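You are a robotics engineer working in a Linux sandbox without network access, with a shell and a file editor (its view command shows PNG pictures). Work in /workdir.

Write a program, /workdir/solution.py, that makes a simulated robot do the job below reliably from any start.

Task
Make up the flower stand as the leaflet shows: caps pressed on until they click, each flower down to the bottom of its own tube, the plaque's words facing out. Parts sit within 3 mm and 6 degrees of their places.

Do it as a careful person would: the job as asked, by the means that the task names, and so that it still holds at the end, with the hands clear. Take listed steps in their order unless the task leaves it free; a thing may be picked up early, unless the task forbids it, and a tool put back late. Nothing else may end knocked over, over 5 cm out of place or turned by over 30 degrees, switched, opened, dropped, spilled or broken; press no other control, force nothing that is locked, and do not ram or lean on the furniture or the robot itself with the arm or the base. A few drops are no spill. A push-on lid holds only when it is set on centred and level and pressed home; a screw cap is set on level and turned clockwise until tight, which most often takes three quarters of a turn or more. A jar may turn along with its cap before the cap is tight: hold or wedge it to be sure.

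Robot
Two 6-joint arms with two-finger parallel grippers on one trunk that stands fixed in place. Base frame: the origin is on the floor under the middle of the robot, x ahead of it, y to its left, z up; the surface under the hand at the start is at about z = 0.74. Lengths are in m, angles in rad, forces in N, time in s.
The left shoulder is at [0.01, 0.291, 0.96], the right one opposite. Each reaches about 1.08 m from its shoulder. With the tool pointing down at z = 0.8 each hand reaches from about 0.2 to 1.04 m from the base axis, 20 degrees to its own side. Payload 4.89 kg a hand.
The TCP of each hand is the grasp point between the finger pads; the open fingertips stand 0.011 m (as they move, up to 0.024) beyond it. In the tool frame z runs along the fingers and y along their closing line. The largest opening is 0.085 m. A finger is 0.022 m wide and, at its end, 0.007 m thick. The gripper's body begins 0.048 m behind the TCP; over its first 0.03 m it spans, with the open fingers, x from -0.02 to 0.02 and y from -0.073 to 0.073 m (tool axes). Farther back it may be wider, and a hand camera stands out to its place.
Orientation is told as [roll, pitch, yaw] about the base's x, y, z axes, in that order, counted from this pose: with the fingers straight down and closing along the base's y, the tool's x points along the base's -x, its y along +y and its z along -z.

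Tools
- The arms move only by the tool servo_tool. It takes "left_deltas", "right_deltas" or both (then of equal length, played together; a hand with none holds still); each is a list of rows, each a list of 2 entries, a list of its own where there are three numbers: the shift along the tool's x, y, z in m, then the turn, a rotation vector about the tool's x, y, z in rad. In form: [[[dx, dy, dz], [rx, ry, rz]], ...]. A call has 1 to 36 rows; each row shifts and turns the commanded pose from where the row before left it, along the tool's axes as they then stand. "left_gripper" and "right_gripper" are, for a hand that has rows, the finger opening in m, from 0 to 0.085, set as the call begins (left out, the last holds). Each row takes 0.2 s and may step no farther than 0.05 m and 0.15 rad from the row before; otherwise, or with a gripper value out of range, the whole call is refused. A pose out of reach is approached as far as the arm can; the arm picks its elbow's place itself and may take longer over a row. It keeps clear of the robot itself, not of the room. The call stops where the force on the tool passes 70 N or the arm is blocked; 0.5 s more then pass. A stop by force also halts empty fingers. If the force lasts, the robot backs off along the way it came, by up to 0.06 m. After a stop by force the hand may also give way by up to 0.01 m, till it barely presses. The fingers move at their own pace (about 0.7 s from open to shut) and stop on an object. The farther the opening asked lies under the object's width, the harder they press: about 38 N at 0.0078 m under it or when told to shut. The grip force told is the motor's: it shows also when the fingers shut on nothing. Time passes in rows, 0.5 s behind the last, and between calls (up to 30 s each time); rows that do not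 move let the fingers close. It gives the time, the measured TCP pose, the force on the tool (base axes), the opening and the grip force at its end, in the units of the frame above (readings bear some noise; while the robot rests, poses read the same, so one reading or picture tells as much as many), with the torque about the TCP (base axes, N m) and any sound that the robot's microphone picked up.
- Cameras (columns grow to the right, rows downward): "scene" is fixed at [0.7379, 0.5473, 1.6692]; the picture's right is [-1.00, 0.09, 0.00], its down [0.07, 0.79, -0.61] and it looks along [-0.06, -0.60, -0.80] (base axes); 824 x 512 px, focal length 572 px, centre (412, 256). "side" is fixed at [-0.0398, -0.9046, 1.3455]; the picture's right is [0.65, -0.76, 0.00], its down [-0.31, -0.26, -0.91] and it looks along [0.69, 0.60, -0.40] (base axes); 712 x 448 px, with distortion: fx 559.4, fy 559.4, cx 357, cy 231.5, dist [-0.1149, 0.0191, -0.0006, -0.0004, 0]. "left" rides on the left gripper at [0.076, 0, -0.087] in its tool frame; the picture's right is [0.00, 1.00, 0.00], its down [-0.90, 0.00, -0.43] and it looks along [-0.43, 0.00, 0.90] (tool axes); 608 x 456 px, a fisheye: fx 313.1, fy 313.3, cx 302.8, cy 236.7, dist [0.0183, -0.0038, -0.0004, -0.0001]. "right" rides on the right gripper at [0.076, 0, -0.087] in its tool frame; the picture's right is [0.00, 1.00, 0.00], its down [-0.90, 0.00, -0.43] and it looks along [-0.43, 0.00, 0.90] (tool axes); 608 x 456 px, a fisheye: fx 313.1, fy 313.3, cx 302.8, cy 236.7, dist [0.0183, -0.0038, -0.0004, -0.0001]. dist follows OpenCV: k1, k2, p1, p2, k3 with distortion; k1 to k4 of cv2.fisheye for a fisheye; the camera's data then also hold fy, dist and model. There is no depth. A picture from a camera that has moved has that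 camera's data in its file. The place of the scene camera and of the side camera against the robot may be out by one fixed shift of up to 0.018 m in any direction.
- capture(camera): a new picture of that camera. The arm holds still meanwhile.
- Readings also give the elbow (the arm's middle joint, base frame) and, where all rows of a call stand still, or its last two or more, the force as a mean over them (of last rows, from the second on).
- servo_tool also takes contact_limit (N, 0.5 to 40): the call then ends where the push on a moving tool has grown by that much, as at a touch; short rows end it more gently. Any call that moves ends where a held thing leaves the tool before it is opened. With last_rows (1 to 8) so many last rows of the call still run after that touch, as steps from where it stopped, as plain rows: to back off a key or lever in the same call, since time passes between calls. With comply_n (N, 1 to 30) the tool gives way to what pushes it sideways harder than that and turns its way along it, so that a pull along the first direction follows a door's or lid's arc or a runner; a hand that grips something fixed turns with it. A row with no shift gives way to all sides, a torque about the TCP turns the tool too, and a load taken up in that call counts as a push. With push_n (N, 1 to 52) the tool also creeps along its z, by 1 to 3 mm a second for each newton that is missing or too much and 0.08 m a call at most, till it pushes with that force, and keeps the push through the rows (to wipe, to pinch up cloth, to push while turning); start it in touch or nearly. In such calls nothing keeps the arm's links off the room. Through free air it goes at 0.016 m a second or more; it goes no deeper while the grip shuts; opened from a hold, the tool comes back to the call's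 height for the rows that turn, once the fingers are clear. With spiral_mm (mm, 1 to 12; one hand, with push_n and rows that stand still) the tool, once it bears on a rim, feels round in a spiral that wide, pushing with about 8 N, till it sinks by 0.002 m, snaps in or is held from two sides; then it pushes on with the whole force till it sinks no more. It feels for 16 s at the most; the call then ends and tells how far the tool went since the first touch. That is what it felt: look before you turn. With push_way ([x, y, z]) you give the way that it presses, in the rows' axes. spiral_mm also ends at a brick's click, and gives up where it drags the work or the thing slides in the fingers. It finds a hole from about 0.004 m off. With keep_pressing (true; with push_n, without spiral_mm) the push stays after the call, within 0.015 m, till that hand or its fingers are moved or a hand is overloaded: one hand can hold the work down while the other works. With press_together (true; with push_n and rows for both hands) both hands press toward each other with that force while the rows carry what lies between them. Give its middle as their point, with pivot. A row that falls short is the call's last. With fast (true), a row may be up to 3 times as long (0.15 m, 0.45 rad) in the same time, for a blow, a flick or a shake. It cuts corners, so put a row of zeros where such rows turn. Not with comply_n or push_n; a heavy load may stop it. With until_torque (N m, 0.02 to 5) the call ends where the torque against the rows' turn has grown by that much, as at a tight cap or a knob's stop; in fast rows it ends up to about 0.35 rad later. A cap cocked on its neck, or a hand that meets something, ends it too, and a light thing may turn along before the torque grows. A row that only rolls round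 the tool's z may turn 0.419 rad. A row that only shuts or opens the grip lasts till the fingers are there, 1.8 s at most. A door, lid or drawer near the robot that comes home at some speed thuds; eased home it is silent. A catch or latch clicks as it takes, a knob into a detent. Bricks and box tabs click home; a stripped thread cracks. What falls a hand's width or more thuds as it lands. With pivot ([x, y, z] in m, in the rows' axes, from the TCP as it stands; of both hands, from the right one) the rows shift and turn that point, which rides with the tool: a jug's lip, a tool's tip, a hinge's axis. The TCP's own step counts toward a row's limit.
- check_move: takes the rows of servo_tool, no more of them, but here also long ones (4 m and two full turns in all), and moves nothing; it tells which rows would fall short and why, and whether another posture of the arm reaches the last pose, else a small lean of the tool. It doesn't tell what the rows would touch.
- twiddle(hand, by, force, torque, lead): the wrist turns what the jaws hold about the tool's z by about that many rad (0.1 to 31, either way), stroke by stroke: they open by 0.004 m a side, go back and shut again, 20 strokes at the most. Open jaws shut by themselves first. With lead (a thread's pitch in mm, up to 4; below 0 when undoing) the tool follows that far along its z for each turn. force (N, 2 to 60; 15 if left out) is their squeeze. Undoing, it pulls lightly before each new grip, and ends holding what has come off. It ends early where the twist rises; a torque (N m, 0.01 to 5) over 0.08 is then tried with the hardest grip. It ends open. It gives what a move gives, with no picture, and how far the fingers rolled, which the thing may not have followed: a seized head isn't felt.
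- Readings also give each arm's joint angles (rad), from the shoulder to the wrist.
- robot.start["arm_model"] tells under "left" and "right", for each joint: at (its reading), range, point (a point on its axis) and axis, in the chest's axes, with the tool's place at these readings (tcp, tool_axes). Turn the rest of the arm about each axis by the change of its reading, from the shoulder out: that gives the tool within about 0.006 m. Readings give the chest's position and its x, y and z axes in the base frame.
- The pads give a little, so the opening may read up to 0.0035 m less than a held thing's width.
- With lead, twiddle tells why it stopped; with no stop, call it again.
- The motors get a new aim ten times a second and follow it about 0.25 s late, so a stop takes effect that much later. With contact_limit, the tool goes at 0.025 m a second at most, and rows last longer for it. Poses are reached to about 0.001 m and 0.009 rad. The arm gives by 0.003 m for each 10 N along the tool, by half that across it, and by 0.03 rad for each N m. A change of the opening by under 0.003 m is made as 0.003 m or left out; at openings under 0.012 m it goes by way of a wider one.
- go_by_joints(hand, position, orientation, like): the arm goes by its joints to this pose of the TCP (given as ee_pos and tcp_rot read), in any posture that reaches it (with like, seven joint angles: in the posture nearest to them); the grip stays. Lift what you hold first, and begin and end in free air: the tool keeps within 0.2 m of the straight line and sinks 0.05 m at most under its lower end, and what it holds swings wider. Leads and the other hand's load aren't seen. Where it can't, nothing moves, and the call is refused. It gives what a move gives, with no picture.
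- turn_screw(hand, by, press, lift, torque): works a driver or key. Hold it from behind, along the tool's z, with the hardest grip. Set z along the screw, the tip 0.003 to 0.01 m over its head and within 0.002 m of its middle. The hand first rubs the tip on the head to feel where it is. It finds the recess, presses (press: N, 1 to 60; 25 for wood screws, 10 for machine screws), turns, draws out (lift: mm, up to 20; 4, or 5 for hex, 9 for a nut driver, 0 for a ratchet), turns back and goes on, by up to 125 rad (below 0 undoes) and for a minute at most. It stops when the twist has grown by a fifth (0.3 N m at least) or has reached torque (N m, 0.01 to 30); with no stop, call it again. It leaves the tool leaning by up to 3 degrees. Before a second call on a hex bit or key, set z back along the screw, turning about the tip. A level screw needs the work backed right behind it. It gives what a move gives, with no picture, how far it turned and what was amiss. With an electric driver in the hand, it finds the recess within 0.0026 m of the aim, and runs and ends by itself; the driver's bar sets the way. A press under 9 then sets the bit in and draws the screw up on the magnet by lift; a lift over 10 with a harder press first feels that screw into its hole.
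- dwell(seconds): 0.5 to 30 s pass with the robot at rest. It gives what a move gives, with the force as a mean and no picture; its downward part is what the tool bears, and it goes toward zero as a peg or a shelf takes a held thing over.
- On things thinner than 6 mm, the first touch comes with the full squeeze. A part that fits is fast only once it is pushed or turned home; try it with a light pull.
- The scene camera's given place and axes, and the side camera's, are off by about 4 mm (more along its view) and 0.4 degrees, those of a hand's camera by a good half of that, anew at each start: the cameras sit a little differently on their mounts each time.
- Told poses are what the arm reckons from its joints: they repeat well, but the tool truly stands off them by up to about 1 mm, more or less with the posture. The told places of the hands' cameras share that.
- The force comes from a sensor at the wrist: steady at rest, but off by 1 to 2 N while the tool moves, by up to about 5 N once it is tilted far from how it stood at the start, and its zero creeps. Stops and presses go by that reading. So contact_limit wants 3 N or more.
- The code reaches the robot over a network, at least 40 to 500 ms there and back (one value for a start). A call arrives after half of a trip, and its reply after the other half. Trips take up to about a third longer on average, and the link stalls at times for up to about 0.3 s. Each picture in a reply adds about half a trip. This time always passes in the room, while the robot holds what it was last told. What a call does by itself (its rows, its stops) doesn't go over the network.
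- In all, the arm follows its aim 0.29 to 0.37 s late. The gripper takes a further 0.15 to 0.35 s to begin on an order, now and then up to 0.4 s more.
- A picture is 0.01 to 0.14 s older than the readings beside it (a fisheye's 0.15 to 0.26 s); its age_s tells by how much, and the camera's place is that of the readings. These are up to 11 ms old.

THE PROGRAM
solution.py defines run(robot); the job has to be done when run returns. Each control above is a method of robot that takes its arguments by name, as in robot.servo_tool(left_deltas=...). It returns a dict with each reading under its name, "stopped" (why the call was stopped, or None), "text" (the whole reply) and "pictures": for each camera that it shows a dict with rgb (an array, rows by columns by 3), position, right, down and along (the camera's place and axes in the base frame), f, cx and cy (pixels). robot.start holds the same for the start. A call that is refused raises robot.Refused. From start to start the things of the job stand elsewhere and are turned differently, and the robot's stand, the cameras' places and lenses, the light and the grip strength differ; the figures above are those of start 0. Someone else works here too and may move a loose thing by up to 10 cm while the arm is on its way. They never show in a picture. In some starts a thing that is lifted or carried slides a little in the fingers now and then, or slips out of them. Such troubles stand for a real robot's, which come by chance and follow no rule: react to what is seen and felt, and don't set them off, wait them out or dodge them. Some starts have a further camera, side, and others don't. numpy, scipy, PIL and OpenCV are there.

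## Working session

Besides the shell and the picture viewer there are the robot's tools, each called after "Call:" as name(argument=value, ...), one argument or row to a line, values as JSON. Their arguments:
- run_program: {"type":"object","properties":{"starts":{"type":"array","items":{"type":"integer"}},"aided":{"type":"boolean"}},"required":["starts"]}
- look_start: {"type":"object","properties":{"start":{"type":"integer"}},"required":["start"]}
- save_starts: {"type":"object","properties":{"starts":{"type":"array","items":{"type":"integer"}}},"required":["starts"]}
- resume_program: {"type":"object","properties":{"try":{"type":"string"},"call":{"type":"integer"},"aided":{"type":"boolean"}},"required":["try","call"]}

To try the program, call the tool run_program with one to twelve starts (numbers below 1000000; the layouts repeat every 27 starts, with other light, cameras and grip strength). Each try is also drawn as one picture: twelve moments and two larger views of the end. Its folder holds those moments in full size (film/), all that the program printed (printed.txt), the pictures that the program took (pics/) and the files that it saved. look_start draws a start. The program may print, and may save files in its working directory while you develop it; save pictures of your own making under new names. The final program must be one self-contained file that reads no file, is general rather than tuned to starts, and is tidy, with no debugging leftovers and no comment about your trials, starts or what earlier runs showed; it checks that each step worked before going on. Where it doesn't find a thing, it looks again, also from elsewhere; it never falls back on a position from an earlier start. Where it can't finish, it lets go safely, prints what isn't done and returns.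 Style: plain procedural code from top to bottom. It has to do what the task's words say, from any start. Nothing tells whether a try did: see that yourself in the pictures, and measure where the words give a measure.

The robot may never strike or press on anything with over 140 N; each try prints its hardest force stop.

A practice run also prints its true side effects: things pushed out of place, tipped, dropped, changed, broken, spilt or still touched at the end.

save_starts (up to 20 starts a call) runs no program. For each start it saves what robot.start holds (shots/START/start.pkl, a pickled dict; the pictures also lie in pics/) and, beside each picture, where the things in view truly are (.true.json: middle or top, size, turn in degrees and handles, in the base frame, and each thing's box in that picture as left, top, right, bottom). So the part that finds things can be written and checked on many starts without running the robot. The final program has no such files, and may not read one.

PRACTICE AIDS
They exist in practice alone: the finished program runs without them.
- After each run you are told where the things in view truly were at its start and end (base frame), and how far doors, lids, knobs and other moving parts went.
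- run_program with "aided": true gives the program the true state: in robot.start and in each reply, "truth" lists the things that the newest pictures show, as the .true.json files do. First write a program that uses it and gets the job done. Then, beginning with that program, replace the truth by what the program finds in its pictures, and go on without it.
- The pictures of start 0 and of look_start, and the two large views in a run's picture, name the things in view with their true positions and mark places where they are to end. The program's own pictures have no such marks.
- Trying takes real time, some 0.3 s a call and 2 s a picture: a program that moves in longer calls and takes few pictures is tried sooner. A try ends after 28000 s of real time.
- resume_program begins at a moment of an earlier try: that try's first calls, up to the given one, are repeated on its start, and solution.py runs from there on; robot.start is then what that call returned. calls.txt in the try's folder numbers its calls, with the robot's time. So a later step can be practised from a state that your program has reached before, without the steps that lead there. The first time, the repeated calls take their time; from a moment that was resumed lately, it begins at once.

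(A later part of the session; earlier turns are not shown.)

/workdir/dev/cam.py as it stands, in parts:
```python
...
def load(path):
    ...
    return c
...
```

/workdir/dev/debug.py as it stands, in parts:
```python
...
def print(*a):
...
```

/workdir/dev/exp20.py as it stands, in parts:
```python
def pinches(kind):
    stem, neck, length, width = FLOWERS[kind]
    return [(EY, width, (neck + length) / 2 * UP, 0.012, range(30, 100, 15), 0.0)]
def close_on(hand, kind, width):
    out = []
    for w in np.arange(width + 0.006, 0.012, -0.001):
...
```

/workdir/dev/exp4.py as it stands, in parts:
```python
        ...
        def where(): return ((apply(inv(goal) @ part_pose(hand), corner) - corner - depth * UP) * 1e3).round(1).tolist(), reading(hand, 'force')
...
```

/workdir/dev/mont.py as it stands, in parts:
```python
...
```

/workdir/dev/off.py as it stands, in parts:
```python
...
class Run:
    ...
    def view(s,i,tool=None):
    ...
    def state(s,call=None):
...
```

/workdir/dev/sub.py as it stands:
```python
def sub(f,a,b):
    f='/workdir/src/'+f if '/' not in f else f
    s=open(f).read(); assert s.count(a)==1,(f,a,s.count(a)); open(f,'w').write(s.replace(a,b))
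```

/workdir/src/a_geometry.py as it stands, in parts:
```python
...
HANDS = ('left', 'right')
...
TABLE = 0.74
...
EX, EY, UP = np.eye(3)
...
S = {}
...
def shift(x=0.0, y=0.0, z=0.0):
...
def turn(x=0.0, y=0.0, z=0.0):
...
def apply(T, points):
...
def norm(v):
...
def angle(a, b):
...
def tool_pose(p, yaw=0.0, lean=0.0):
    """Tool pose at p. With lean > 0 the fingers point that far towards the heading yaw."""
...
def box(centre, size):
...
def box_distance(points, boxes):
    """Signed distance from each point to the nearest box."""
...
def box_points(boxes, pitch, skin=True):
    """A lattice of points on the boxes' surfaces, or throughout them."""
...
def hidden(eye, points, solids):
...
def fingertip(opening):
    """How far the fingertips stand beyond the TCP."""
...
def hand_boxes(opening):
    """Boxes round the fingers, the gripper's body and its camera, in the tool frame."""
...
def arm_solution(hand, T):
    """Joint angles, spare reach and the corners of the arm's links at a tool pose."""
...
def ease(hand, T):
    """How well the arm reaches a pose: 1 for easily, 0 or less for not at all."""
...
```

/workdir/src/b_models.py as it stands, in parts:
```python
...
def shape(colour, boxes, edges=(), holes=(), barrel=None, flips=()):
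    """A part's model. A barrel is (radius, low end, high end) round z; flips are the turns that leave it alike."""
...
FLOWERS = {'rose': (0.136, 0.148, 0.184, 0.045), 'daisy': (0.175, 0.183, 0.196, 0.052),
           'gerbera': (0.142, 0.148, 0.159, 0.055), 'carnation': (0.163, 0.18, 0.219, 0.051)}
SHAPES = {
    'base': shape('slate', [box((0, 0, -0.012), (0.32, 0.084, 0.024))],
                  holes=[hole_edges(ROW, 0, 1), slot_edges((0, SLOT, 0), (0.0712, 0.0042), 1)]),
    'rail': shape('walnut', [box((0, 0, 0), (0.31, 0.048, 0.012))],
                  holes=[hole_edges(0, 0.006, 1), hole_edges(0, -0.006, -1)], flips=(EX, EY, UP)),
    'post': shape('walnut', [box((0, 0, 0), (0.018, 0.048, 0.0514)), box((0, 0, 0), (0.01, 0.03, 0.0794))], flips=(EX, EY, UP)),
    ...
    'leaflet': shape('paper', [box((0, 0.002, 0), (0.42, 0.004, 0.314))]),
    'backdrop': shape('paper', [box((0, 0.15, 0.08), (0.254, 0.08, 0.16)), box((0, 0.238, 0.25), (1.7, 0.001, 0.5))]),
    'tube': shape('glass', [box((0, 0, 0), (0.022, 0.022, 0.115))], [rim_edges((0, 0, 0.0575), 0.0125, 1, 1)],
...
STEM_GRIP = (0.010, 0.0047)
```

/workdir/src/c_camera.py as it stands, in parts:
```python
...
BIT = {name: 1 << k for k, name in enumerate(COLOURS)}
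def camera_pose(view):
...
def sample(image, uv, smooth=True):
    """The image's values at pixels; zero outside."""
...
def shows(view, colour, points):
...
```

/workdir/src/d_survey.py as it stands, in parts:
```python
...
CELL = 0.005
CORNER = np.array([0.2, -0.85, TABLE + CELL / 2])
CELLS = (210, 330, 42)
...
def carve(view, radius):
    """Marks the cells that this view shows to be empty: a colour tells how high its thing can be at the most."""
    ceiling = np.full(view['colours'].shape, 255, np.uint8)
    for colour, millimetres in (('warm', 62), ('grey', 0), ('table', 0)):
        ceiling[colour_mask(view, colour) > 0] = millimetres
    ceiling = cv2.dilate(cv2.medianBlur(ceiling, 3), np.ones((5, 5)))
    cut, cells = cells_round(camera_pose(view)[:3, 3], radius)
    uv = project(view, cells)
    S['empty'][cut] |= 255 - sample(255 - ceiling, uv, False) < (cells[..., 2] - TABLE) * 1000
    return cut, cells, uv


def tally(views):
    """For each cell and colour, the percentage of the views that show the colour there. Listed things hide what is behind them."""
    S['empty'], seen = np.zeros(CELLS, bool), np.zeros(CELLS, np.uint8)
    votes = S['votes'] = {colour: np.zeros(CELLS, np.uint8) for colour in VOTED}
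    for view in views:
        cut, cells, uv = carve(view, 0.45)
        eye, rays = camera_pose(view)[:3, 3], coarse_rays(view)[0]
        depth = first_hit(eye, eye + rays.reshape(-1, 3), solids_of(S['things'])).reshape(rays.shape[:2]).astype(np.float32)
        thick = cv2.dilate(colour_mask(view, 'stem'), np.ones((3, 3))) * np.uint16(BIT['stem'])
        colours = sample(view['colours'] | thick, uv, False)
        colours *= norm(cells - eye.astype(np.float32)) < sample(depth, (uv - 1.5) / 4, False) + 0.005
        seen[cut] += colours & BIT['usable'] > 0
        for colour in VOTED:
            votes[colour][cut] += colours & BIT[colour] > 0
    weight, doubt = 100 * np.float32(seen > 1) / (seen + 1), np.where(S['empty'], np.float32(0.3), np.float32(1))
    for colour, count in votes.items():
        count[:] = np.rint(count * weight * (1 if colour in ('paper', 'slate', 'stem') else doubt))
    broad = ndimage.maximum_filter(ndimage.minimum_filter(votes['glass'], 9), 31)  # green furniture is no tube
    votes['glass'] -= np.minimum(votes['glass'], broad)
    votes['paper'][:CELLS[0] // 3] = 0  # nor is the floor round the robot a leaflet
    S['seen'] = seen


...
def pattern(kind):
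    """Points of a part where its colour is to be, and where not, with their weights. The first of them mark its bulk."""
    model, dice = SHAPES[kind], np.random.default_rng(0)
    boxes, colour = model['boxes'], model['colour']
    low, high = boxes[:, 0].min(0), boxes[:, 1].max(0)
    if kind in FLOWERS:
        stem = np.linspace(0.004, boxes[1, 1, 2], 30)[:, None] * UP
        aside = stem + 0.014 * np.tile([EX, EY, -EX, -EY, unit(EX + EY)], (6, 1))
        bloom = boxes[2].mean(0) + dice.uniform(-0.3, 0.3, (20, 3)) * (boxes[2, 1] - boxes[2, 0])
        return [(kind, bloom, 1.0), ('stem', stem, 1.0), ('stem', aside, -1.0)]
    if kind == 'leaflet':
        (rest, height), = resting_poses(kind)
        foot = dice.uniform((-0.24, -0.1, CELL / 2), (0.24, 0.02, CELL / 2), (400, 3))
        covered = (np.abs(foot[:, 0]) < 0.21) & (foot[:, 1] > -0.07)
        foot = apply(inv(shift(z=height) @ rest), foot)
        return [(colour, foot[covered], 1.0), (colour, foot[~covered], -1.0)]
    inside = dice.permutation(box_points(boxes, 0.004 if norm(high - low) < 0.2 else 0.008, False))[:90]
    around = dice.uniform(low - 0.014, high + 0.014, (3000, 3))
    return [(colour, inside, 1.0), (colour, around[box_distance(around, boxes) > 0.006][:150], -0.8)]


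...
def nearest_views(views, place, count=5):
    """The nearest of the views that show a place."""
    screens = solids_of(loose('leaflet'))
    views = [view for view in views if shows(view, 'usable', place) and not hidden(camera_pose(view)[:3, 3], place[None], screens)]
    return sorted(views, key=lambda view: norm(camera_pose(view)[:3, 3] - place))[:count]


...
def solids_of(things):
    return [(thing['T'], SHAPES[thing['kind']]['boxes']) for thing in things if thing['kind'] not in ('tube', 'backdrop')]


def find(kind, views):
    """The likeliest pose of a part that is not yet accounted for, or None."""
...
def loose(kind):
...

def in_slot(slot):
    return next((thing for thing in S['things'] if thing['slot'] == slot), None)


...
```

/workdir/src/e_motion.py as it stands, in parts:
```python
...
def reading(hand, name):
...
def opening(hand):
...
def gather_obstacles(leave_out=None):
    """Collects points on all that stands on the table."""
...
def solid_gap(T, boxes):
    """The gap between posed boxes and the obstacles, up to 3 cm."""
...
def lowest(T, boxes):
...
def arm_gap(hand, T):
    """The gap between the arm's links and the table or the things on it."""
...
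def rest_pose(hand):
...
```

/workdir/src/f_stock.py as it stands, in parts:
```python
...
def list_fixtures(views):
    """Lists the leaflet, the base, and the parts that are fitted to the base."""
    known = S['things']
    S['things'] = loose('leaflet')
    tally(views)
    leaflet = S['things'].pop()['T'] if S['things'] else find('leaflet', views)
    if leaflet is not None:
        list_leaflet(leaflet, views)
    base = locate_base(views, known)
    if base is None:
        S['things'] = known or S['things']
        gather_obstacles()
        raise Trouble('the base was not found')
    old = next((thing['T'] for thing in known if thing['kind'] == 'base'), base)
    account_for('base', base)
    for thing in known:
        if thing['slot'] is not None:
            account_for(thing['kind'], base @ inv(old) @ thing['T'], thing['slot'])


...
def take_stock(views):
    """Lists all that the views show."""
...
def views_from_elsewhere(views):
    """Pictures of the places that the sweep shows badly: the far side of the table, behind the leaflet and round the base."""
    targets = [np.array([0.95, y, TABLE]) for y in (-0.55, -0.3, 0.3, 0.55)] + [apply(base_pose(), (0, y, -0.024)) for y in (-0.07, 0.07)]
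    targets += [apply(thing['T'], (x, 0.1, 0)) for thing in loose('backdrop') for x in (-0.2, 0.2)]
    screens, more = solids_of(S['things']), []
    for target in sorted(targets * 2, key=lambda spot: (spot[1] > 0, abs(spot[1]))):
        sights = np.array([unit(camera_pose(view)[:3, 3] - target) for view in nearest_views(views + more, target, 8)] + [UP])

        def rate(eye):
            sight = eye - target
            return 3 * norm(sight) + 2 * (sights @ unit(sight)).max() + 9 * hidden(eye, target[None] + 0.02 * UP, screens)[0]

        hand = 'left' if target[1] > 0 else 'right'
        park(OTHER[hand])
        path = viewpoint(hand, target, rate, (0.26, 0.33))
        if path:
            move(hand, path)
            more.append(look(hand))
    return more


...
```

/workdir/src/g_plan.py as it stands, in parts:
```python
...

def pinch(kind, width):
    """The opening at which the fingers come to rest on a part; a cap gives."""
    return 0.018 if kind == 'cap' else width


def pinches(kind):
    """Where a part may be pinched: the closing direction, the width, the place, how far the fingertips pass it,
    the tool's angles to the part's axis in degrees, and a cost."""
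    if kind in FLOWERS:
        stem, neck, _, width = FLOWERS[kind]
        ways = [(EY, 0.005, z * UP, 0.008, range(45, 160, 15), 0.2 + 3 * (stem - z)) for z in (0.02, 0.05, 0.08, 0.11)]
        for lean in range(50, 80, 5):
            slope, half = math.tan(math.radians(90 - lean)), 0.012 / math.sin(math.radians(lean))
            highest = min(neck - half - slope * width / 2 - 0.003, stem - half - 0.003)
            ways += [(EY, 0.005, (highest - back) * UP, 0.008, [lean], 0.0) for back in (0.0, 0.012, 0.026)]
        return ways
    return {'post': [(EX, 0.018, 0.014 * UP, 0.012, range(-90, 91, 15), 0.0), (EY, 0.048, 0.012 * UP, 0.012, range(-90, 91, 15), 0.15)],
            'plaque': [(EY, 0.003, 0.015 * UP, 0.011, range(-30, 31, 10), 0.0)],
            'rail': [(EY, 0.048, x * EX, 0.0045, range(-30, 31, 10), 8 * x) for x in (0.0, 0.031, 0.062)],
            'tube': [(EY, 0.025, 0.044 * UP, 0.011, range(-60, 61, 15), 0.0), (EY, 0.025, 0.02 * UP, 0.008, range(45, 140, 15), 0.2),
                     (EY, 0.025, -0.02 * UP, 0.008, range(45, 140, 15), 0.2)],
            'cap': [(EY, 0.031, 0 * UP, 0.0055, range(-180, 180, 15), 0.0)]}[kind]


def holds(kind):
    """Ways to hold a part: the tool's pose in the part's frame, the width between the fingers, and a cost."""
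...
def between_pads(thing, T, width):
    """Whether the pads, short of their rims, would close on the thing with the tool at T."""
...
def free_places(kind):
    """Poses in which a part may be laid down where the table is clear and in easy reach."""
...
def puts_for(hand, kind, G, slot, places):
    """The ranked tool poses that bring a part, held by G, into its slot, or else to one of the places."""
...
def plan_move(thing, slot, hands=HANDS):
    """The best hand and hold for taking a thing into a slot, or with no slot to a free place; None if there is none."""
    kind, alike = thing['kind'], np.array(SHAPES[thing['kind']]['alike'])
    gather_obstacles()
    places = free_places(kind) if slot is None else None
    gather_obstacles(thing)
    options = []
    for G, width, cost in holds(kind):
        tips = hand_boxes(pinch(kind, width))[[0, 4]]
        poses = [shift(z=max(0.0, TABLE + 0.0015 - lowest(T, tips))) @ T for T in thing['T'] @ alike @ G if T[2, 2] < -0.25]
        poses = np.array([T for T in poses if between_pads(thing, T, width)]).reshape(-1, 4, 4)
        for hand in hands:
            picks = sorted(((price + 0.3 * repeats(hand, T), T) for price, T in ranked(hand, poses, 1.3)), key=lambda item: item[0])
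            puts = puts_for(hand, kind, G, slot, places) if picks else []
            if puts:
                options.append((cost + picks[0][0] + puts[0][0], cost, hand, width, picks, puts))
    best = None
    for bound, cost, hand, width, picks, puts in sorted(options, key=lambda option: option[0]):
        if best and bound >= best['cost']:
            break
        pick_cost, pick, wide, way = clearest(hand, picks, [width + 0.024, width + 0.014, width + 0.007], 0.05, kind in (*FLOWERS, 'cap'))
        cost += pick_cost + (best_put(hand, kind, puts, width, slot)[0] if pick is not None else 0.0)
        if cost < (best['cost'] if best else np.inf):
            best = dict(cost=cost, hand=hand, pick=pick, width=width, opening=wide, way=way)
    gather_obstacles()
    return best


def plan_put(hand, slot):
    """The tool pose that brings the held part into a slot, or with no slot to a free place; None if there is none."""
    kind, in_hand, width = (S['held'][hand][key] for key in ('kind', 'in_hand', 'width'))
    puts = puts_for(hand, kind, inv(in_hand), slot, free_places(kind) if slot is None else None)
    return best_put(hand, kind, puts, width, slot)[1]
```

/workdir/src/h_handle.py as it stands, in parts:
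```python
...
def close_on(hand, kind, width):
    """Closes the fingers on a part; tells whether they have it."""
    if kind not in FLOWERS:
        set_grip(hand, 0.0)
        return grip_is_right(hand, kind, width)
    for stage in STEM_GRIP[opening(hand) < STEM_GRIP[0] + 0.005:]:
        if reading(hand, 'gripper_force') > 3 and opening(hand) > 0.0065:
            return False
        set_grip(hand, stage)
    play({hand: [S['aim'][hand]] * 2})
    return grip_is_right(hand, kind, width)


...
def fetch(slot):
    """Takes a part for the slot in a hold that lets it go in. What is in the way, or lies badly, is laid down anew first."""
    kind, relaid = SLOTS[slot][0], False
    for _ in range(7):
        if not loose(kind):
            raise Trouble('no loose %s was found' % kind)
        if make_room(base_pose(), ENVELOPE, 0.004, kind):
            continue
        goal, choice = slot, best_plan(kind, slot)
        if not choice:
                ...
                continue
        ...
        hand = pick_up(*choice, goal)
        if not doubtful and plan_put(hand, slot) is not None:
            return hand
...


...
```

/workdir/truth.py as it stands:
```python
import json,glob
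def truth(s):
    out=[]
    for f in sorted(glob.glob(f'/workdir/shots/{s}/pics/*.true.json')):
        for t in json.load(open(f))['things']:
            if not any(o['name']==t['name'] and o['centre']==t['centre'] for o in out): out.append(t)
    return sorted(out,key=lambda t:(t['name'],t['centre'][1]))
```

```bash
cd /workdir; cat > /tmp/e.py <<'E'
exec(open('/workdir/dev/sub.py').read())
sub('b_models.py', """shape('paper', [box((0, 0.15, 0.08), (0.254, 0.08, 0.16)), box((0, 0.238, 0.25), (1.7, 0.001, 0.5))]),""",
"""shape('paper', [box((0, 0.105, 0.03), (0.254, 0.14, 0.06)), box((0, 0.11, 0.09), (0.254, 0.08, 0.06)),
                                box((0, 0.115, 0.145), (0.254, 0.03, 0.05)), box((0, 0.238, 0.25), (1.7, 0.001, 0.5))]),""")
sub('d_survey.py', """if thing['kind'] not in ('tube', 'backdrop')]""", """if thing['kind'] != 'tube']""")
sub('d_survey.py', """    S['empty'][cut] |= 255 - sample(255 - ceiling, uv, False) < (cells[..., 2] - TABLE) * 1000
    return cut, cells, uv
""", """    empty = 255 - sample(255 - ceiling, uv, False) < (cells[..., 2] - TABLE) * 1000
    S['empty'][cut] |= empty
    return cut, cells, uv, empty
""")
sub('d_survey.py', """    S['empty'], seen = np.zeros(CELLS, bool), np.zeros(CELLS, np.uint8)
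""", """    S['empty'], seen, doubt = np.zeros(CELLS, bool), np.zeros(CELLS, np.uint8), np.ones(CELLS, np.float32)
""")
sub('d_survey.py', """        cut, cells, uv = carve(view, 0.45)""", """        cut, cells, uv, empty = carve(view, 0.45)""")
sub('d_survey.py', """        seen[cut] += colours & BIT['usable'] > 0
""", """        seen[cut] += colours & BIT['usable'] > 0
        doubt[cut][empty & (colours > 0)] = 0.3
""")
sub('d_survey.py', """    weight, doubt = 100 * np.float32(seen > 1) / (seen + 1), np.where(S['empty'], np.float32(0.3), np.float32(1))
""", """    weight = 100 * np.float32(seen > 1) / (seen + 1)
""")
sub('d_survey.py', """    screens = solids_of(loose('leaflet'))""", """    screens = solids_of(loose('leaflet') + loose('backdrop'))""")
sub('g_plan.py', '''def pinch(kind, width):
    """The opening at which the fingers come to rest on a part; a cap gives."""
    return 0.018 if kind == 'cap' else width
''', '''def by_head(kind, width):
    return kind in FLOWERS and width > 0.02


def pinch(kind, width):
    """The opening at which the fingers come to rest on a part; a cap gives, and so do petals."""
    return 0.018 if kind == 'cap' else width - 0.005 * by_head(kind, width)
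''')
sub('g_plan.py', """        stem, neck, _, width = FLOWERS[kind]
        ways = [(EY, 0.005, z * UP, 0.008, range(45, 160, 15), 0.2 + 3 * (stem - z)) for z in (0.02, 0.05, 0.08, 0.11)]
""", """        stem, neck, length, width = FLOWERS[kind]
        ways = [(EY, 0.005, z * UP, 0.008, range(45, 160, 15), 0.2 + 3 * (stem - z)) for z in (0.02, 0.05, 0.08, 0.11)]
        ways += [(EY, width, (neck + length) / 2 * UP, 0.01, range(35, 130, 10), 1.5)]
""")
sub('g_plan.py', """    for G, width, cost in holds(kind):
        tips""", """    for G, width, cost in holds(kind):
        if slot is not None and by_head(kind, width):
            continue
        tips""")
sub('h_handle.py', """    if kind in FLOWERS:
        return -0.0025 < over""", """    if by_head(kind, width):
        return abs(over) < 0.004 and reading(hand, 'gripper_force') > 0.4
    if kind in FLOWERS:
        return -0.0025 < over""")
sub('h_handle.py', """    for stage in STEM_GRIP[opening(hand) < STEM_GRIP[0] + 0.005:]:
        if reading""", """    for stage in [pinch(kind, width)] if by_head(kind, width) else STEM_GRIP[opening(hand) < STEM_GRIP[0] + 0.005:]:
        if reading""")
sub('h_handle.py', """        if not doubtful and plan_put(hand, slot) is not None:""", """        if not doubtful and not by_head(kind, S['held'][hand]['width']) and plan_put(hand, slot) is not None:""")
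E
python /tmp/e.py; cat > /tmp/a.py <<'E'
exec(open('/workdir/dev/off.py').read())
for run in ('043_start38','041_start41'):
    R=Run(run); R.state()
    L=R.log['views']
    n=max(i for i in range(40) if L[i]['line']<=6)+1
    views=[R.view(i) for i in range(n)]
    S['things']=[]; S['dbg']=[]
    t=time.time(); take_stock(views); print(n,time.time()-t)
    for d in S['dbg']:
        if d[0]=='carnation': print(d[:4],d[4][:3,3],d[4][:3,2])
    S['aim']={h:rest_pose(h) for h in HANDS}; S['held']=dict.fromkeys(HANDS)
    for th in loose('carnation'):
        t=time.time(); p=plan_move(th,None); print(time.time()-t,p and {k:(v if k!='pick' else (v[:3,3],v[:3,2],v[:3,1])) for k,v in p.items()})
    pickle.dump({k:v for k,v in S.items() if k not in('views','votes','dbg','obstacles')},open('/tmp/st_%s.pkl'%run,'wb'))
E
python /tmp/a.py
```

```text
  base found 0.99
  missing ['carnation']
30 12.977942705154419
('carnation', True, 0.35, np.float64(0.95)) [ 1.19 -0.01  0.74] [-0.78 -0.62  0.11]
('carnation', True, 0.35, np.float64(0.95)) [ 1.19 -0.02  0.74] [-0.78 -0.62  0.11]
  base found 0.94
  missing ['carnation']
38 15.336389541625977
```

```bash
cd /workdir; grep -n "by_head" src/*.py | cut -c1-140; grep -v "  base \[" runs/041_start41/log.txt | sed 's/  */ /g' | cut -c1-110 | head -10; cat > /tmp/a.py <<'E'
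exec(open('/workdir/dev/off.py').read())
for run,n in (('043_start38',30),('041_start41',30)):
    R=Run(run); R.state(); T=loose('carnation')[0]['T'] if '41' in run else pickle.load(open('/tmp/carn_043_start38.pkl','rb'))
    L=R.log['views']; print([(i,L[i]['line']) for i in range(16,40)])
    views=[R.view(i) for i in range(n)]
    S['things']=[]; S['dbg']=[]
    take_stock(views)
    for d in S['dbg']:
        if d[0]=='carnation': print(d[:4],d[4][:3,3],d[4][:3,2])
    for colour,pts,w in pattern('carnation'):
        print(colour,w,ndimage.map_coordinates(S['votes'][colour],((apply(T,pts)-CORNER)/CELL).T,np.float32,order=1,mode='nearest').round())
    c=apply(T,(0,0,0.2))
    for i,v in enumerate(views):
        eye=camera_pose(v)[:3,3]
        if np.abs(eye-c)[:2].max()<0.45 and shows(v,'usable',c) and not hidden(eye,c[None],solids_of([t for t in S['things'] if t['kind']!='carnation']))[0]:
            pts=apply(T,pattern('carnation')[0][1])
            print(i,eye,{k:round(float(shows(v,k,pts).mean()),2) for k in ('carnation','stem','warm','glass','table','grey')})
E
python /tmp/a.py
```

```text
src/g_plan.py:5:def by_head(kind, width):
src/g_plan.py:11:    return 0.018 if kind == 'cap' else width - 0.005 * by_head(kind, width)
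src/g_plan.py:145:        if slot is not None and by_head(kind, width):
src/h_handle.py:32:    if by_head(kind, width):
src/h_handle.py:59:    for stage in [pinch(kind, width)] if by_head(kind, width) else STEM_GRIP[opening(hand) < STEM_GRIP[0] + 0.005:]:
src/h_handle.py:223:        if not doubtful and not by_head(kind, S['held'][hand]['width']) and plan_put(hand, slot) is not None:
0 missing ['carnation']
1 missing ['carnation']
2 missing []
3 FILL 0 post call 98 t 217
4 look post 0.93 [1.5 6.7]
5 plan right 0.04 [ 0.83 -0.067 0.806] 0 0.042 [0. 0. 1.]
6 there 84 0.92
7 grip 18.0 35.0
8 put 0 0
10 measure 0.84 [-0.8 -0.4 1.1] [ 0.9 0.5 -1.1]
[(16, 3), (17, 3), (18, 5), (19, 5), (20, 5), (21, 5), (22, 5), (23, 5), (24, 5), (25, 5), (26, 5), (27, 5), (28, 5), (29, 5), (30, 8), (31, 8), (32, 8), (33, 10), (34, 13), (35, 13), (36, 15), (37, 15), (38, 18), (39, 18)]
  base found 0.99
  missing ['carnation']
('carnation', True, 0.35, np.float64(0.95)) [ 1.19 -0.01  0.74] [-0.78 -0.62  0.11]
('carnation', True, 0.35, np.float64(0.95)) [ 1.19 -0.02  0.74] [-0.78 -0.62  0.11]
carnation 1.0 [12.  5. 12. 11. 10. 14. 12. 13. 15. 12. 12. 12. 14. 12. 12. 11. 10. 12. 12. 12.]
stem 1.0 [ 0.  0.  0. 10. 26. 24. 33. 37. 34. 32. 32. 33. 32. 33. 33. 32. 32. 32. 31. 29. 27. 28. 38. 37. 32. 27. 20. 20. 10.  0.]
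stem -1.0 [ 0.  0.  0.  0.  0. 13.  0. 26.  0.  0. 14.  3. 15.  0.  0. 11.  3. 16.  1.  0. 11.  0.  6.  0.  7. 14.  4.  2.  2. 15.]
5 [ 0.76 -0.48  1.15] {'carnation': 0.95, 'stem': 0.0, 'warm': 0.0, 'glass': 0.0, 'table': 0.0, 'grey': 0.0}
7 [ 0.73 -0.17  1.15] {'carnation': 0.95, 'stem': 0.0, 'warm': 0.0, 'glass': 0.05, 'table': 0.0, 'grey': 0.0}
17 [ 0.74 -0.08  1.01] {'carnation': 0.9, 'stem': 0.0, 'warm': 0.0, 'glass': 0.0, 'table': 0.0, 'grey': 0.0}
18 [ 0.98 -0.49  0.92] {'carnation': 0.95, 'stem': 0.0, 'warm': 0.0, 'glass': 0.0, 'table': 0.0, 'grey': 0.0}
[(16, 1), (17, 1), (18, 2), (19, 2), (20, 2), (21, 2), (22, 2), (23, 2), (24, 2), (25, 2), (26, 2), (27, 2), (28, 2), (29, 2), (30, 2), (31, 2), (32, 2), (33, 2), (34, 4), (35, 4), (36, 4), (37, 6), (38, 9), (39, 9)]
  base found 0.99
  missing ['carnation']
carnation 1.0 [ 4.  6. 10.  6.  8. 10.  6. 10.  9.  9.  4.  9.  7. 10. 10.  9.  9. 10.  8.  4.]
stem 1.0 [49. 39. 37. 33. 41. 43. 35. 30. 37. 21. 33. 38. 38. 38. 30. 34. 37. 31. 24. 25. 25. 20. 27. 33. 30. 32. 31. 33. 33. 33.]
stem -1.0 [ 5.  0.  0.  0.  0.  0.  0.  0.  0.  0.  1.  0.  2.  0.  0.  1.  0.  0.  0.  0.  2.  0.  3.  0.  0.  3.  1. 16.  5. 11.]
5 [ 0.76 -0.48  1.15] {'carnation': 0.85, 'stem': 0.0, 'warm': 0.0, 'glass': 0.1, 'table': 0.0, 'grey': 0.0}
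22 [ 0.99 -0.45  0.92] {'carnation': 0.8, 'stem': 0.2, 'warm': 0.0, 'glass': 0.0, 'table': 0.0, 'grey': 0.0}
23 [ 0.97 -0.35  0.98] {'carnation': 0.7, 'stem': 0.25, 'warm': 0.0, 'glass': 0.05, 'table': 0.0, 'grey': 0.0}
26 [ 0.87 -0.68  0.95] {'carnation': 1.0, 'stem': 0.0, 'warm': 0.0, 'glass': 0.0, 'table': 0.0, 'grey': 0.0}
```

```bash
cd /workdir; cat > /tmp/e.py <<'E'
exec(open('/workdir/dev/sub.py').read())
sub('d_survey.py', """    screens = solids_of(loose('leaflet') + loose('backdrop'))
    views = [view for view in views if shows(view, 'usable', place) and not hidden(camera_pose(view)[:3, 3], place[None], screens)]""",
"""    solids = solids_of(screens())
    views = [view for view in views if shows(view, 'usable', place) and not hidden(camera_pose(view)[:3, 3], place[None], solids)]""")
sub('d_survey.py', """def in_slot(slot):""", """def screens():
    return loose('leaflet') + loose('backdrop')


def in_slot(slot):""")
sub('f_stock.py', """    S['things'] = loose('leaflet')
    tally(views)
    leaflet = S['things'].pop()['T'] if S['things'] else find('leaflet', views)
""", """    S['things'] = screens()
    tally(views)
    leaflet = S['things'][0]['T'] if S['things'] else find('leaflet', views)
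    S['things'] = []
""")
sub('f_stock.py', """    S['things'] = loose('leaflet')
    tally(views)
    base =""", """    S['things'] = screens()
    tally(views)
    base =""")
sub('f_stock.py', "    screens, more = solids_of(S['things']), []", "    solids, more = solids_of(S['things']), []")
sub('f_stock.py', "target[None] + 0.02 * UP, screens)", "target[None] + 0.02 * UP, solids)")
E
python /tmp/e.py; cat > /tmp/a.py <<'E'
exec(open('/workdir/dev/off.py').read())
for run,n in (('043_start38',30),('041_start41',34)):
    R=Run(run); R.state()
    views=[R.view(i) for i in range(n)]
    S['things']=screens(); S['dbg']=[]
    take_stock(views[:18]); print([d[:4] for d in S['dbg'] if d[0]=='carnation']); S['dbg']=[]
    take_stock(views)
    for d in S['dbg']:
        if d[0]=='carnation': print(d[:4],d[4][:3,3],d[4][:3,2])
    S['aim']={h:rest_pose(h) for h in HANDS}; S['held']=dict.fromkeys(HANDS)
    for th in loose('carnation'):
        t=time.time(); p=plan_move(th,None); print(time.time()-t,p and {k:(v if k!='pick' else (v[:3,3],v[:3,2],v[:3,1])) for k,v in p.items()})
    pickle.dump({k:v for k,v in S.items() if k not in('views','votes','dbg','obstacles')},open('/tmp/st_%s.pkl'%run,'wb'))
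E
python /tmp/a.py
```

```text
  base found 1.0
  missing ['carnation']
[('carnation', True, 0.91, np.float64(0.12)), ('carnation', True, 0.89, np.float64(0.08))]
  base found 0.99
  missing []
('carnation', True, 1.18, np.float64(0.97)) [ 1.19 -0.01  0.74] [-0.78 -0.62  0.11]
0.5375630855560303 None
  base found 0.99
  missing ['carnation']
[]
  base found 1.0
  missing []
('carnation', True, 1.28, np.float64(0.94)) [ 1.15 -0.22  0.92] [-0.61 -0.12 -0.79]
0.5426347255706787 None
```

```bash
cd /workdir; cat > /tmp/b.py <<'E'
exec(open('/workdir/dev/off.py').read())
for run in ('043_start38','041_start41'):
    S.clear(); S.update(pickle.load(open('/tmp/st_%s.pkl'%run,'rb'))); th=loose('carnation')[0]
    gather_obstacles(); places=free_places('carnation'); gather_obstacles(th); print(run,len(places))
    out=[]
    for G,w,c in holds('carnation'):
        if w<0.02: continue
        lean=round(np.degrees(angle(-G[:3,2],UP)))
        tips=hand_boxes(pinch('carnation',w))[[0,4]]
        np_=len(puts_for('right','carnation',G,None,places))
        for A in SHAPES['carnation']['alike']:
            T=th['T']@A@G; T=shift(z=max(0,TABLE+.0015-lowest(T,tips)))@T
            e=ease('right',T)
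            if e>-0.3 and T[2,2]<0:
                g=[solid_gap(T,hand_boxes(w+x)) for x in (0.024,0.007)]
                o=[solid_gap(shift(*-0.05*s*T[:3,2])@T,hand_boxes(w+0.007)) for s in (.25,.5,1)]
                out.append((round(min(g[1],arm_gap('right',T))*1e3,1),lean,np_,'tilt',round(np.degrees(angle(T[:3,2],-UP))),'head',round(np.degrees(math.atan2(T[1,2],T[0,2]))),'ease',round(e,2),np.array(g)*1e3,'arm',round(arm_gap('right',T)*1e3),np.array(o)*1e3,T[:3,1],between_pads(th,T,w),round(lowest(T,hand_boxes(w)[8:])-TABLE,3)))
    for o in sorted(out,key=lambda o:-o[0])[:14]: print(*o)
E
python /tmp/b.py
```

```text
043_start38 32
-4.7 35 94 tilt 49 head 39 ease 0.72 [-2.4  -4.69] arm -1 [ 3.87  3.87 14.29] [ 0.62 -0.78 -0.  ] True 0.05
-5.7 45 132 tilt 47 head 10 ease 0.82 [-6.5  -5.71] arm 0 [-4.3  -1.8   1.71] [ 0.58 -0.64  0.5 ] True 0.027
-6.1 45 132 tilt 39 head 39 ease 0.47 [-4.66 -6.15] arm 17 [0.9  3.86 8.72] [ 0.62 -0.78 -0.  ] True 0.06
-6.1 45 132 tilt 41 head 22 ease 0.68 [-5.57 -6.14] arm 21 [-1.36  1.23  3.3 ] [ 0.62 -0.74  0.26] True 0.041
-6.6 55 125 tilt 29 head 39 ease 0.07 [-5.38 -6.57] arm 26 [-3.79  0.11  5.42] [-0.62  0.78  0.  ] True 0.045
-7.5 45 120 tilt 39 head 39 ease 0.47 [-7.52 -7.52] arm 17 [-7.52 -7.52  3.04] [-0.62  0.78  0.  ] True 0.022
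-7.6 55 125 tilt 32 head 15 ease 0.34 [-6.54 -7.59] arm 23 [-6.91 -4.92  1.89] [-0.62  0.74 -0.26] True 0.039
-8.2 55 125 tilt 32 head 62 ease -0.25 [-5.46 -3.81] arm -8 [ 0.18  6.58 12.95] [-0.58  0.77  0.26] True 0.039
-8.2 55 137 tilt 32 head 62 ease -0.25 [-5.46 -3.81] arm -8 [ 0.18  6.58 12.95] [ 0.58 -0.77 -0.26] True 0.049
-10.7 45 120 tilt 41 head 22 ease 0.68 [-10.68 -10.68] arm 21 [-10.68 -10.68  -1.65] [-0.62  0.74 -0.26] True 0.016
-11.1 45 120 tilt 47 head 10 ease 0.82 [-11.11 -11.11] arm 0 [-11.11 -10.68  -1.92] [-0.58  0.64 -0.5 ] True 0.017
-11.1 55 125 tilt 40 head -1 ease 0.52 [ -6.58 -11.06] arm 27 [-6.55 -5.58 -2.84] [-0.58  0.64 -0.5 ] True 0.034
-11.1 75 146 tilt 45 head -36 ease -0.29 [-11.9  -11.14] arm 11 [-9.3  -5.63 -3.03] [-0.5   0.51 -0.7 ] True 0.025
-11.1 55 137 tilt 40 head -1 ease 0.52 [ -6.58 -11.06] arm 27 [-6.55 -5.58 -2.84] [ 0.58 -0.64  0.5 ] True 0.034
041_start41 32
-13.3 95 87 tilt 60 head 66 ease 0.39 [-11.41 -10.66] arm -13 [-9.74 -7.14 -2.38] [-0.69  0.58  0.44] True -0.02
-13.3 95 92 tilt 60 head 66 ease 0.39 [-11.41 -10.66] arm -13 [-9.74 -7.14 -2.38] [ 0.69 -0.58 -0.44] True 0.014
-14.8 105 90 tilt 51 head 73 ease 0.08 [-14.78 -14.78] arm 17 [-11.23 -11.26  -3.29] [-0.69  0.58  0.44] True 0.001
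-14.8 105 91 tilt 51 head 73 ease 0.08 [-14.78 -14.78] arm 17 [-11.23 -11.26  -3.29] [ 0.69 -0.58 -0.44] True 0.024
-16.9 95 87 tilt 53 head 50 ease 0.9 [-16.89 -16.89] arm -12 [-11.07 -11.03  -9.86] [-0.56  0.77  0.31] True -0.011
-16.9 95 92 tilt 53 head 50 ease 0.85 [-16.89 -16.89] arm -12 [-11.07 -11.03  -5.17] [ 0.56 -0.77 -0.31] True 0.026
-17.5 95 87 tilt 48 head 32 ease 1.0 [-17.48 -17.48] arm -7 [-14.16 -13.34 -16.2 ] [-0.39  0.91  0.16] True -0.006
-19.0 95 87 tilt 47 head 12 ease 1.0 [-18.97 -18.97] arm -5 [-13.7  -15.63 -15.63] [-0.2   0.98  0.  ] True -0.0
-19.0 105 90 tilt 37 head 12 ease 1.0 [-18.98 -18.98] arm -7 [-18.7  -11.72  -6.45] [-0.2   0.98  0.  ] True 0.023
-19.1 105 90 tilt 44 head -33 ease 0.51 [-19.08 -19.08] arm -10 [-19.08 -17.6  -10.95] [ 0.21  0.93 -0.31] True 0.011
-19.3 105 90 tilt 39 head 35 ease 0.95 [-19.35 -19.35] arm -13 [-19.35 -11.94  -6.37] [-0.39  0.91  0.16] True 0.017
-19.7 105 90 tilt 44 head 56 ease 0.62 [-19.66 -19.66] arm -2 [-13.88 -10.86  -4.27] [-0.56  0.77  0.31] True 0.011
-19.7 105 91 tilt 44 head 56 ease 0.62 [-19.66 -19.66] arm -2 [-13.88 -10.86  -4.27] [ 0.56 -0.77 -0.31] True 0.036
-19.8 105 90 tilt 39 head -12 ease 0.9 [-19.84 -19.84] arm -5 [-17.15 -11.77  -6.77] [ 0.01  0.99 -0.16] True 0.017
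```

```bash
cd /workdir; cat > /tmp/b.py <<'E'
exec(open('/workdir/dev/off.py').read())
from scipy.optimize import minimize
for run in ('043_start38','041_start41'):
    S.clear(); S.update(pickle.load(open('/tmp/st_%s.pkl'%run,'rb'))); th=loose('carnation')[0]
    S['things']=[t for t in S['things'] if t['kind'] not in ('rose','daisy','gerbera')]
    gather_obstacles(th); c=apply(th['T'],(0,0,0.198)); ax=th['T'][:3,2]; print(run,c)
    w=0.059; B=hand_boxes(w); tip=fingertip(0.046)
    def pose(p): return tool_pose(c,p[0],p[1])@turn(z=p[2])@shift(np.clip(p[3],-.005,.005),np.clip(p[4],-.002,.002),np.clip(p[5],0.004,0.02)-tip)
    def terms(T): return solid_gap(T,B),arm_gap('right',T),0.03*ease('right',T),lowest(T,B)-TABLE,0.02*(0.75-abs(T[:3,1]@ax))
    dice=np.random.default_rng(0); res=[]
    P=dice.uniform([-0.5,0.3,-3.1,-.005,-.002,0.004],[1.9,1.4,3.1,.005,.002,0.008],(5000,6))
    sc=[min(terms(pose(p))) for p in P]
    for i in np.argsort(sc)[::-1][:8]:
        r=minimize(lambda p:-min(terms(pose(p))),P[i],method='Nelder-Mead',options=dict(maxfev=300,initial_simplex=P[i]+np.vstack([np.zeros(6),np.diag([.1,.1,.1,.002,.001,.002])])))
        T=pose(r.x); q=apply(inv(T),S['obstacles'].data); d=box_distance(q,B); k=d.argmin()
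        print(round(sc[i]*1e3,1),np.degrees(r.x[:3]).round(),r.x[3:]*1e3,np.array(terms(T))*1e3,'lean',round(np.degrees(angle(-T[:3,2],ax))),'skew',round(np.degrees(np.arcsin(T[:3,1]@ax))),S['obstacles'].data[k]*1e3,q[k]*1e3)
E
python /tmp/b.py
```

```text
043_start38 [ 1.03 -0.14  0.76]
7.8 [53. 45. -6.] [-1.24  1.16  5.5 ] [ 8.92 22.91 11.67  9.09  8.92] lean 41 skew 18 [ 985.99 -110.06  796.31] [-21.37  51.57 -12.54]
6.3 [  57.   49. -173.] [-1.63 -0.19  0.46] [10.13 10.21 10.93 10.16 10.13] lean 39 skew -14 [ 985.99 -110.06  796.31] [ 16.36 -57.17  -7.03]
6.3 [55. 44. -2.] [1.14 1.   6.93] [ 8.94 25.16  9.58  8.94  8.94] lean 42 skew 18 [ 980.19 -109.89  786.23] [-12.41  58.49  -7.81]
6.2 [52. 40. -5.] [ 4.32 -0.33  4.22] [ 9.16 38.3   9.15 10.63  9.15] lean 46 skew 17 [ 980.19 -109.89  786.23] [-14.39  59.    -7.64]
6.0 [52. 38. -5.] [5.96 2.41 4.11] [ 9.13 39.67  9.13 10.41  9.13] lean 47 skew 17 [ 980.19 -109.89  786.23] [-14.55  56.69  -7.68]
5.9 [52. 39. -5.] [7.68 0.39 2.47] [ 9.22 39.    9.22 10.49  9.21] lean 46 skew 17 [ 980.19 -109.89  786.23] [-14.61  58.29  -7.6 ]
5.7 [51. 46. -8.] [-2.57 -0.37  2.41] [ 9.05 20.72 12.87  9.06  9.04] lean 40 skew 17 [ 905.  -270.   787.5] [ 111.15   33.33 -131.6 ]
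5.7 [ 50.  45. -10.] [ 1.77 -2.74  1.52] [ 9.06 22.53 13.34  9.12  9.01] lean 40 skew 17 [ 905.  -275.   792.5] [ 109.53   31.96 -135.61]
041_start41 [ 1.03 -0.24  0.76]
-2.9 [ 73.  48. -22.] [ 4.44 -3.37  2.81] [-1.02 15.82 -1.02 -1.02 -1.02] lean 108 skew 53 [ 956.5  -269.69  794.32] [-18.48  59.98 -40.25]
-3.4 [ 73.  48. -22.] [ 5.36 -3.95  2.95] [-0.98 16.16 -0.88 -0.98 -0.98] lean 108 skew 53 [ 956.5  -269.69  794.32] [-18.52  60.   -40.35]
-3.5 [ 73.  40. -29.] [ 10.21   1.54 -12.28] [-1.54  3.59 -1.58 -0.59 -1.59] lean 114 skew 56 [ 956.5  -269.69  794.32] [-17.96  57.82 -39.1 ]
-3.7 [ 74.  48. -22.] [4.17 0.27 3.9 ] [-0.88 15.55 -1.29 -1.18 -1.  ] lean 109 skew 53 [ 956.5  -269.69  794.32] [-18.62  58.32 -39.53]
-3.8 [ 73.  48. -22.] [ 5.   -1.86 -5.07] [-1.   16.72 -0.44 -0.99 -1.  ] lean 108 skew 53 [ 956.5  -269.69  794.32] [-18.5   59.67 -40.55]
-4.8 [ 73.  47. -23.] [5.   0.66 3.53] [-1.09 16.03  0.02 -0.78 -1.09] lean 109 skew 54 [ 956.5  -269.69  794.32] [-18.41  57.54 -40.17]
-4.8 [ 77.  51. -25.] [-5.61  5.35 -3.46] [-1.78 12.35 -1.78 -1.77 -1.78] lean 107 skew 57 [ 956.5  -269.69  794.32] [-17.72  55.36 -38.08]
-4.8 [ 74.  59. 156.] [2.38 1.46 4.76] [-1.64 -1.18  2.01  1.29 -1.65] lean 99 skew -56 [1005.22 -270.42  887.04] [ 84.42  23.36 -77.33]
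```

```bash
cd /workdir; cat > /tmp/b.py <<'E'
exec(open('/workdir/dev/off.py').read())
from scipy.optimize import minimize
for run in ('041_start41',):
    S.clear(); S.update(pickle.load(open('/tmp/st_%s.pkl'%run,'rb'))); th=loose('carnation')[0]
    S['things']=[t for t in S['things'] if t['kind'] not in ('rose','daisy','gerbera')]
    gather_obstacles(th); ax=th['T'][:3,2]
    head=apply(th['T'],box_points(SHAPES['carnation']['boxes'][2:],0.005)); head=head[norm(head-head.mean(0))<0.028]
    for skew in (0.02,0.35):
        w=0.014; B=hand_boxes(w); tip=fingertip(0.005)
        def pose(p): return tool_pose(apply(th['T'],(0,0,np.clip(p[3],0.01,0.172))),p[0],p[1])@turn(z=p[2])@shift(np.clip(p[4],-.005,.005),0,0.005-tip)
        def terms(T): return solid_gap(T,B),arm_gap('right',T),0.03*ease('right',T)+0.005,lowest(T,B)-TABLE,0.1*(skew-abs(T[:3,1]@ax))+0.01,box_distance(apply(inv(T),head),B).min()+0.008
        dice=np.random.default_rng(0); res=[]
        P=dice.uniform([-0.5,0.3,-3.1,0.03,-.005],[1.9,1.6,3.1,.172,.005],(12000,5))
        sc=[min(terms(pose(p))) for p in P]
        for i in np.argsort(sc)[::-1][:7]:
            r=minimize(lambda p:-min(terms(pose(p))),P[i],method='Nelder-Mead',options=dict(maxfev=400,initial_simplex=P[i]+np.vstack([np.zeros(5),np.diag([.1,.1,.1,.005,.002])])))
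            T=pose(r.x); q=apply(inv(T),S['obstacles'].data); d=box_distance(q,B); k=d.argmin()
            print(round(sc[i]*1e3,1),np.degrees(r.x[:3]).round(),r.x[3:]*1e3,np.array(terms(T))*1e3,'lean',round(np.degrees(angle(-T[:3,2],ax))),'skew',round(np.degrees(np.arcsin(T[:3,1]@ax))),S['obstacles'].data[k]*1e3,q[k]*1e3,np.degrees(arm_solution('right',T)[0]).round())
E
python /tmp/b.py
```

```text
-8.6 [77. 56. 26.] [172.48   2.87] [-4.96 -4.96 -4.96  1.75 -3.12  3.44] lean 103 skew 9 [ 982.02 -270.07  846.72] [ -4.42  58.53 -54.96] [-10.  93.   0.  97. 146. -58.]
-9.2 [  73.   64. -155.] [133.38  -4.99] [-7.15 -7.15 -7.15 51.55 -2.52 36.21] lean 94 skew -8 [ 993.62 -270.24  866.88] [  1.65 -61.81 -57.15] [-10.  94.   0. 108. 153. 130.]
-9.9 [71. 64. 44.] [166.25   1.03] [-7.81 -4.82  3.65  0.31 -7.81  7.04] lean 93 skew -11 [ 997.09 -270.3   864.88] [-12.19  58.9  -58.67] [-11.  88.  17. 122. 153. -28.]
-10.5 [71. 67. 28.] [127.75  -1.97] [-8.17 -8.17 -8.17 15.85  5.55 50.08] lean 91 skew 4 [ 999.42 -270.33  876.96] [ -0.43  61.83 -59.52] [-11.  95.   0. 115. 156. -40.]
-10.7 [  72.   65. -152.] [127.23 -12.19] [-7.97 -7.97 -7.97 53.78  4.51 43.41] lean 93 skew -4 [ 999.42 -270.33  876.96] [  4.55 -62.03 -59.4 ] [-11.  94.   0. 110. 154. 136.]
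-11.9 [73. 64. 36.] [135.46   1.69] [-7.95 -7.95 -7.95 17.66  7.76 38.89] lean 94 skew -2 [1002.89 -270.38  874.97] [ -0.91  58.54 -57.95] [-10.  94.   0. 107. 153. -40.]
-12.0 [  75.   61. -157.] [158.94   6.69] [-6.18 -6.05 -6.18 39.91 -6.18 19.72] lean 98 skew -10 [ 993.62 -270.24  866.88] [ 13.82 -58.13 -59.89] [-10.  93.   0. 102. 150. 123.]
-6.4 [  72.   64. -176.] [142.39   1.2 ] [-5.32 -5.32 -5.32 53.83 -3.58 26.56] lean 94 skew -29 [1034.21 -270.85  937.44] [ 95.88 -19.68 -79.07] [-10.  94.   0. 109. 153. 110.]
-7.9 [74. 58. 65.] [163.56  -5.09] [-5.32 -3.08 -5.32 26.32 -5.31  9.76] lean 100 skew -30 [1008.68 -270.47  885.05] [  5.61  64.68 -68.9 ] [-10.  93.   0. 102. 148. -15.]
-8.1 [  74.   59. -116.] [161.55   4.91] [-5.21 -4.29 -4.83 26.27 -5.21 11.34] lean 99 skew 30 [1008.68 -270.47  885.05] [ -5.67 -64.79 -67.76] [-10.  94.   0. 104. 149. 166.]
-8.6 [77. 56. 26.] [174.61   2.6 ] [-4.96 -4.96 -4.96  1.6  28.97  3.57] lean 103 skew 9 [ 982.02 -270.07  846.72] [ -4.79  58.51 -54.96] [-10.  93.   0.  97. 146. -59.]
-9.2 [  73.   64. -155.] [133.38  -4.99] [-7.15 -7.15 -7.15 51.55 30.48 36.21] lean 94 skew -8 [ 993.62 -270.24  866.88] [  1.65 -61.81 -57.15] [-10.  94.   0. 108. 153. 130.]
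-9.9 [70. 65. 44.] [165.52   1.3 ] [-7.72 -7.72  4.48 -0.55 23.55  6.98] lean 92 skew -12 [ 997.09 -270.3   864.88] [-12.28  59.01 -58.37] [-11.  88.  19. 126. 153. -25.]
-10.0 [66. 66. -2.] [103.51   9.06] [-8.   11.18 -8.   30.49 -7.67 51.93] lean 90 skew 32 [ 997.09 -270.3   864.88] [ -2.02  62.   -60.49] [-10.  95.   0. 124. 152. -60.]
```

```bash
cd /workdir; cat > /tmp/e.py <<'E'
exec(open('/workdir/dev/sub.py').read())
sub('g_plan.py', """        stem, neck, length, width = FLOWERS[kind]
        ways = [(EY, 0.005, z * UP, 0.008, range(45, 160, 15), 0.2 + 3 * (stem - z)) for z in (0.02, 0.05, 0.08, 0.11)]
        ways += [(EY, width, (neck + length) / 2 * UP, 0.01, range(35, 130, 10), 1.5)]
""", """        stem, neck, _, width = FLOWERS[kind]
        ways = [(EY, 0.005, z * UP, 0.008, range(45, 160, 15), 0.2 + 3 * (stem - z)) for z in (0.02, 0.05, 0.08, 0.11)]
""")
sub('g_plan.py', """        if slot is not None and by_head(kind, width):
            continue
""", "")
sub('g_plan.py', '''def plan_put(hand, slot):''', '''def plan_by_head(thing):
    """A pinch on a flower's head from where the hand has most room, for when its stem is out of reach; None if there is none."""
    if thing['kind'] not in FLOWERS:
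        return None
    _, neck, length, width = FLOWERS[thing['kind']]
    middle, stalk = apply(thing['T'], (neck + length) / 2 * UP), apply(thing['T'], np.linspace(0, neck, 30)[:, None] * UP)
    hand, boxes, dice = 'left' if middle[1] > 0 else 'right', hand_boxes(width + 0.008), np.random.default_rng(0)
    low, high = np.array([-1.9, 0.0, -4.0, -0.006]), np.array([1.9, 1.3, 4.0, 0.01])

    def pose(heading, lean, roll, depth):
        return tool_pose(middle, heading, lean) @ turn(z=roll) @ shift(z=depth - fingertip(width))

    def room(T):
        if ease(hand, T) < 0.1:
            return -1.0
        return min(solid_gap(T, boxes), solid_gap(T @ shift(z=-0.025), boxes), arm_gap(hand, T), lowest(T, boxes) - TABLE - 0.003,
                   box_distance(apply(inv(T), stalk), boxes).min() - 0.004)

    gather_obstacles(thing)
    choices = dice.uniform(low, high, (3000, 4))
    for spread in np.geomspace(0.04, 0.005, 8):
        best = np.array(sorted(choices, key=lambda choice: -room(pose(*choice)) - 0.3 * choice[3])[:15])
        choices = np.vstack([best, np.clip(np.tile(best, (15, 1)) + dice.normal(0, spread, (225, 4)) * (high - low), low, high)])
    pick = pose(*best[0])
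    gap = room(pick)
    print('  head', round(gap * 1000, 1), np.degrees(best[0][:3]).round(), round(best[0][3] * 1000, 1))
    gather_obstacles()
    return dict(cost=0.0, hand=hand, pick=pick, width=width, opening=width + 0.008, way=-pick[:3, 2]) if gap > -0.002 else None


def plan_put(hand, slot):''')
E
python /tmp/e.py; cat > /tmp/b.py <<'E'
exec(open('/workdir/dev/off.py').read())
for run in ('043_start38','041_start41'):
  for rem in (0,1):
    S.clear(); S.update(pickle.load(open('/tmp/st_%s.pkl'%run,'rb'))); th=loose('carnation')[0]
    if rem: S['things']=[t for t in S['things'] if t['kind'] not in ('rose','daisy','gerbera')]
    t=time.time(); p=plan_by_head(th); print(time.time()-t)
    if p:
        T=p['pick']; ax=th['T'][:3,2]; gather_obstacles(th); B=hand_boxes(p['opening'])
        print('lean',round(np.degrees(angle(-T[:3,2],ax))),'skew',round(np.degrees(np.arcsin(T[:3,1]@ax))),[round(1e3*solid_gap(T@shift(z=-d),B),1) for d in (0,.01,.02,.04,.07,.1)],ease('right',T),arm_gap('right',T),lowest(T,B)-TABLE)
E
python /tmp/b.py
```

```text
  head 12.9 [ 38.  28. -37.] -6.0
4.797098159790039
lean 56 skew 30 [np.float64(13.0), np.float64(13.1), np.float64(15.8), np.float64(12.0), np.float64(2.2), np.float64(2.2)] 0.1269838200448368 0.03527606009771858 0.015926925743521836
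  head 16.4 [ 66.  48. 179.] -4.9
3.6627566814422607
lean 44 skew -28 [np.float64(16.4), np.float64(20.9), np.float64(24.3), 30.0, 30.0, 30.0] 0.1041256280202779 0.03414255018525404 0.01979989949282568
  head -2.8 [ 71.  45. -29.] 2.4
6.118384838104248
  head -2.8 [ 71.  45. -29.] 2.4
6.003411293029785
```

```bash
cd /workdir; grep -n "hand_boxes\|boxes\[8" src/*.py | cut -c1-190
```

```text
src/a_geometry.py:145:def hand_boxes(opening):
src/e_motion.py:162:    return min(solid_gap(T, hand_boxes(width)) for width in (0.0, 0.04, WIDE))
src/e_motion.py:171:    solids = [(T, hand_boxes(opening(hand)))]
src/e_motion.py:320:    return make_view(hand, picture, tool, [(tool, hand_boxes(opening(hand))[:-1]), (measured(other), hand_boxes(opening(other)))])
src/g_plan.py:37:        palm = hand_boxes(width)[[2, 3, 6, 7, 8, 9, 10]]
src/g_plan.py:72:            boxes = hand_boxes(width)
src/g_plan.py:73:            gap = min(solid_gap(T, boxes), lowest(T, boxes[8:]) - TABLE - 0.005)
src/g_plan.py:112:    return max(0.0, FLOWER_DEPTH + 0.003 - lowest(G, hand_boxes(0.005)[[0, 4]])) if kind in FLOWERS else 0.0
src/g_plan.py:127:        puts = [(cost, T) for cost, T in puts if lowest(T, hand_boxes(pinch(kind, width))[[0, 4]]) > TABLE - 0.003]
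src/g_plan.py:144:        tips = hand_boxes(pinch(kind, width))[[0, 4]]
src/g_plan.py:170:    hand, boxes, dice = 'left' if middle[1] > 0 else 'right', hand_boxes(width + 0.008), np.random.default_rng(0)
```

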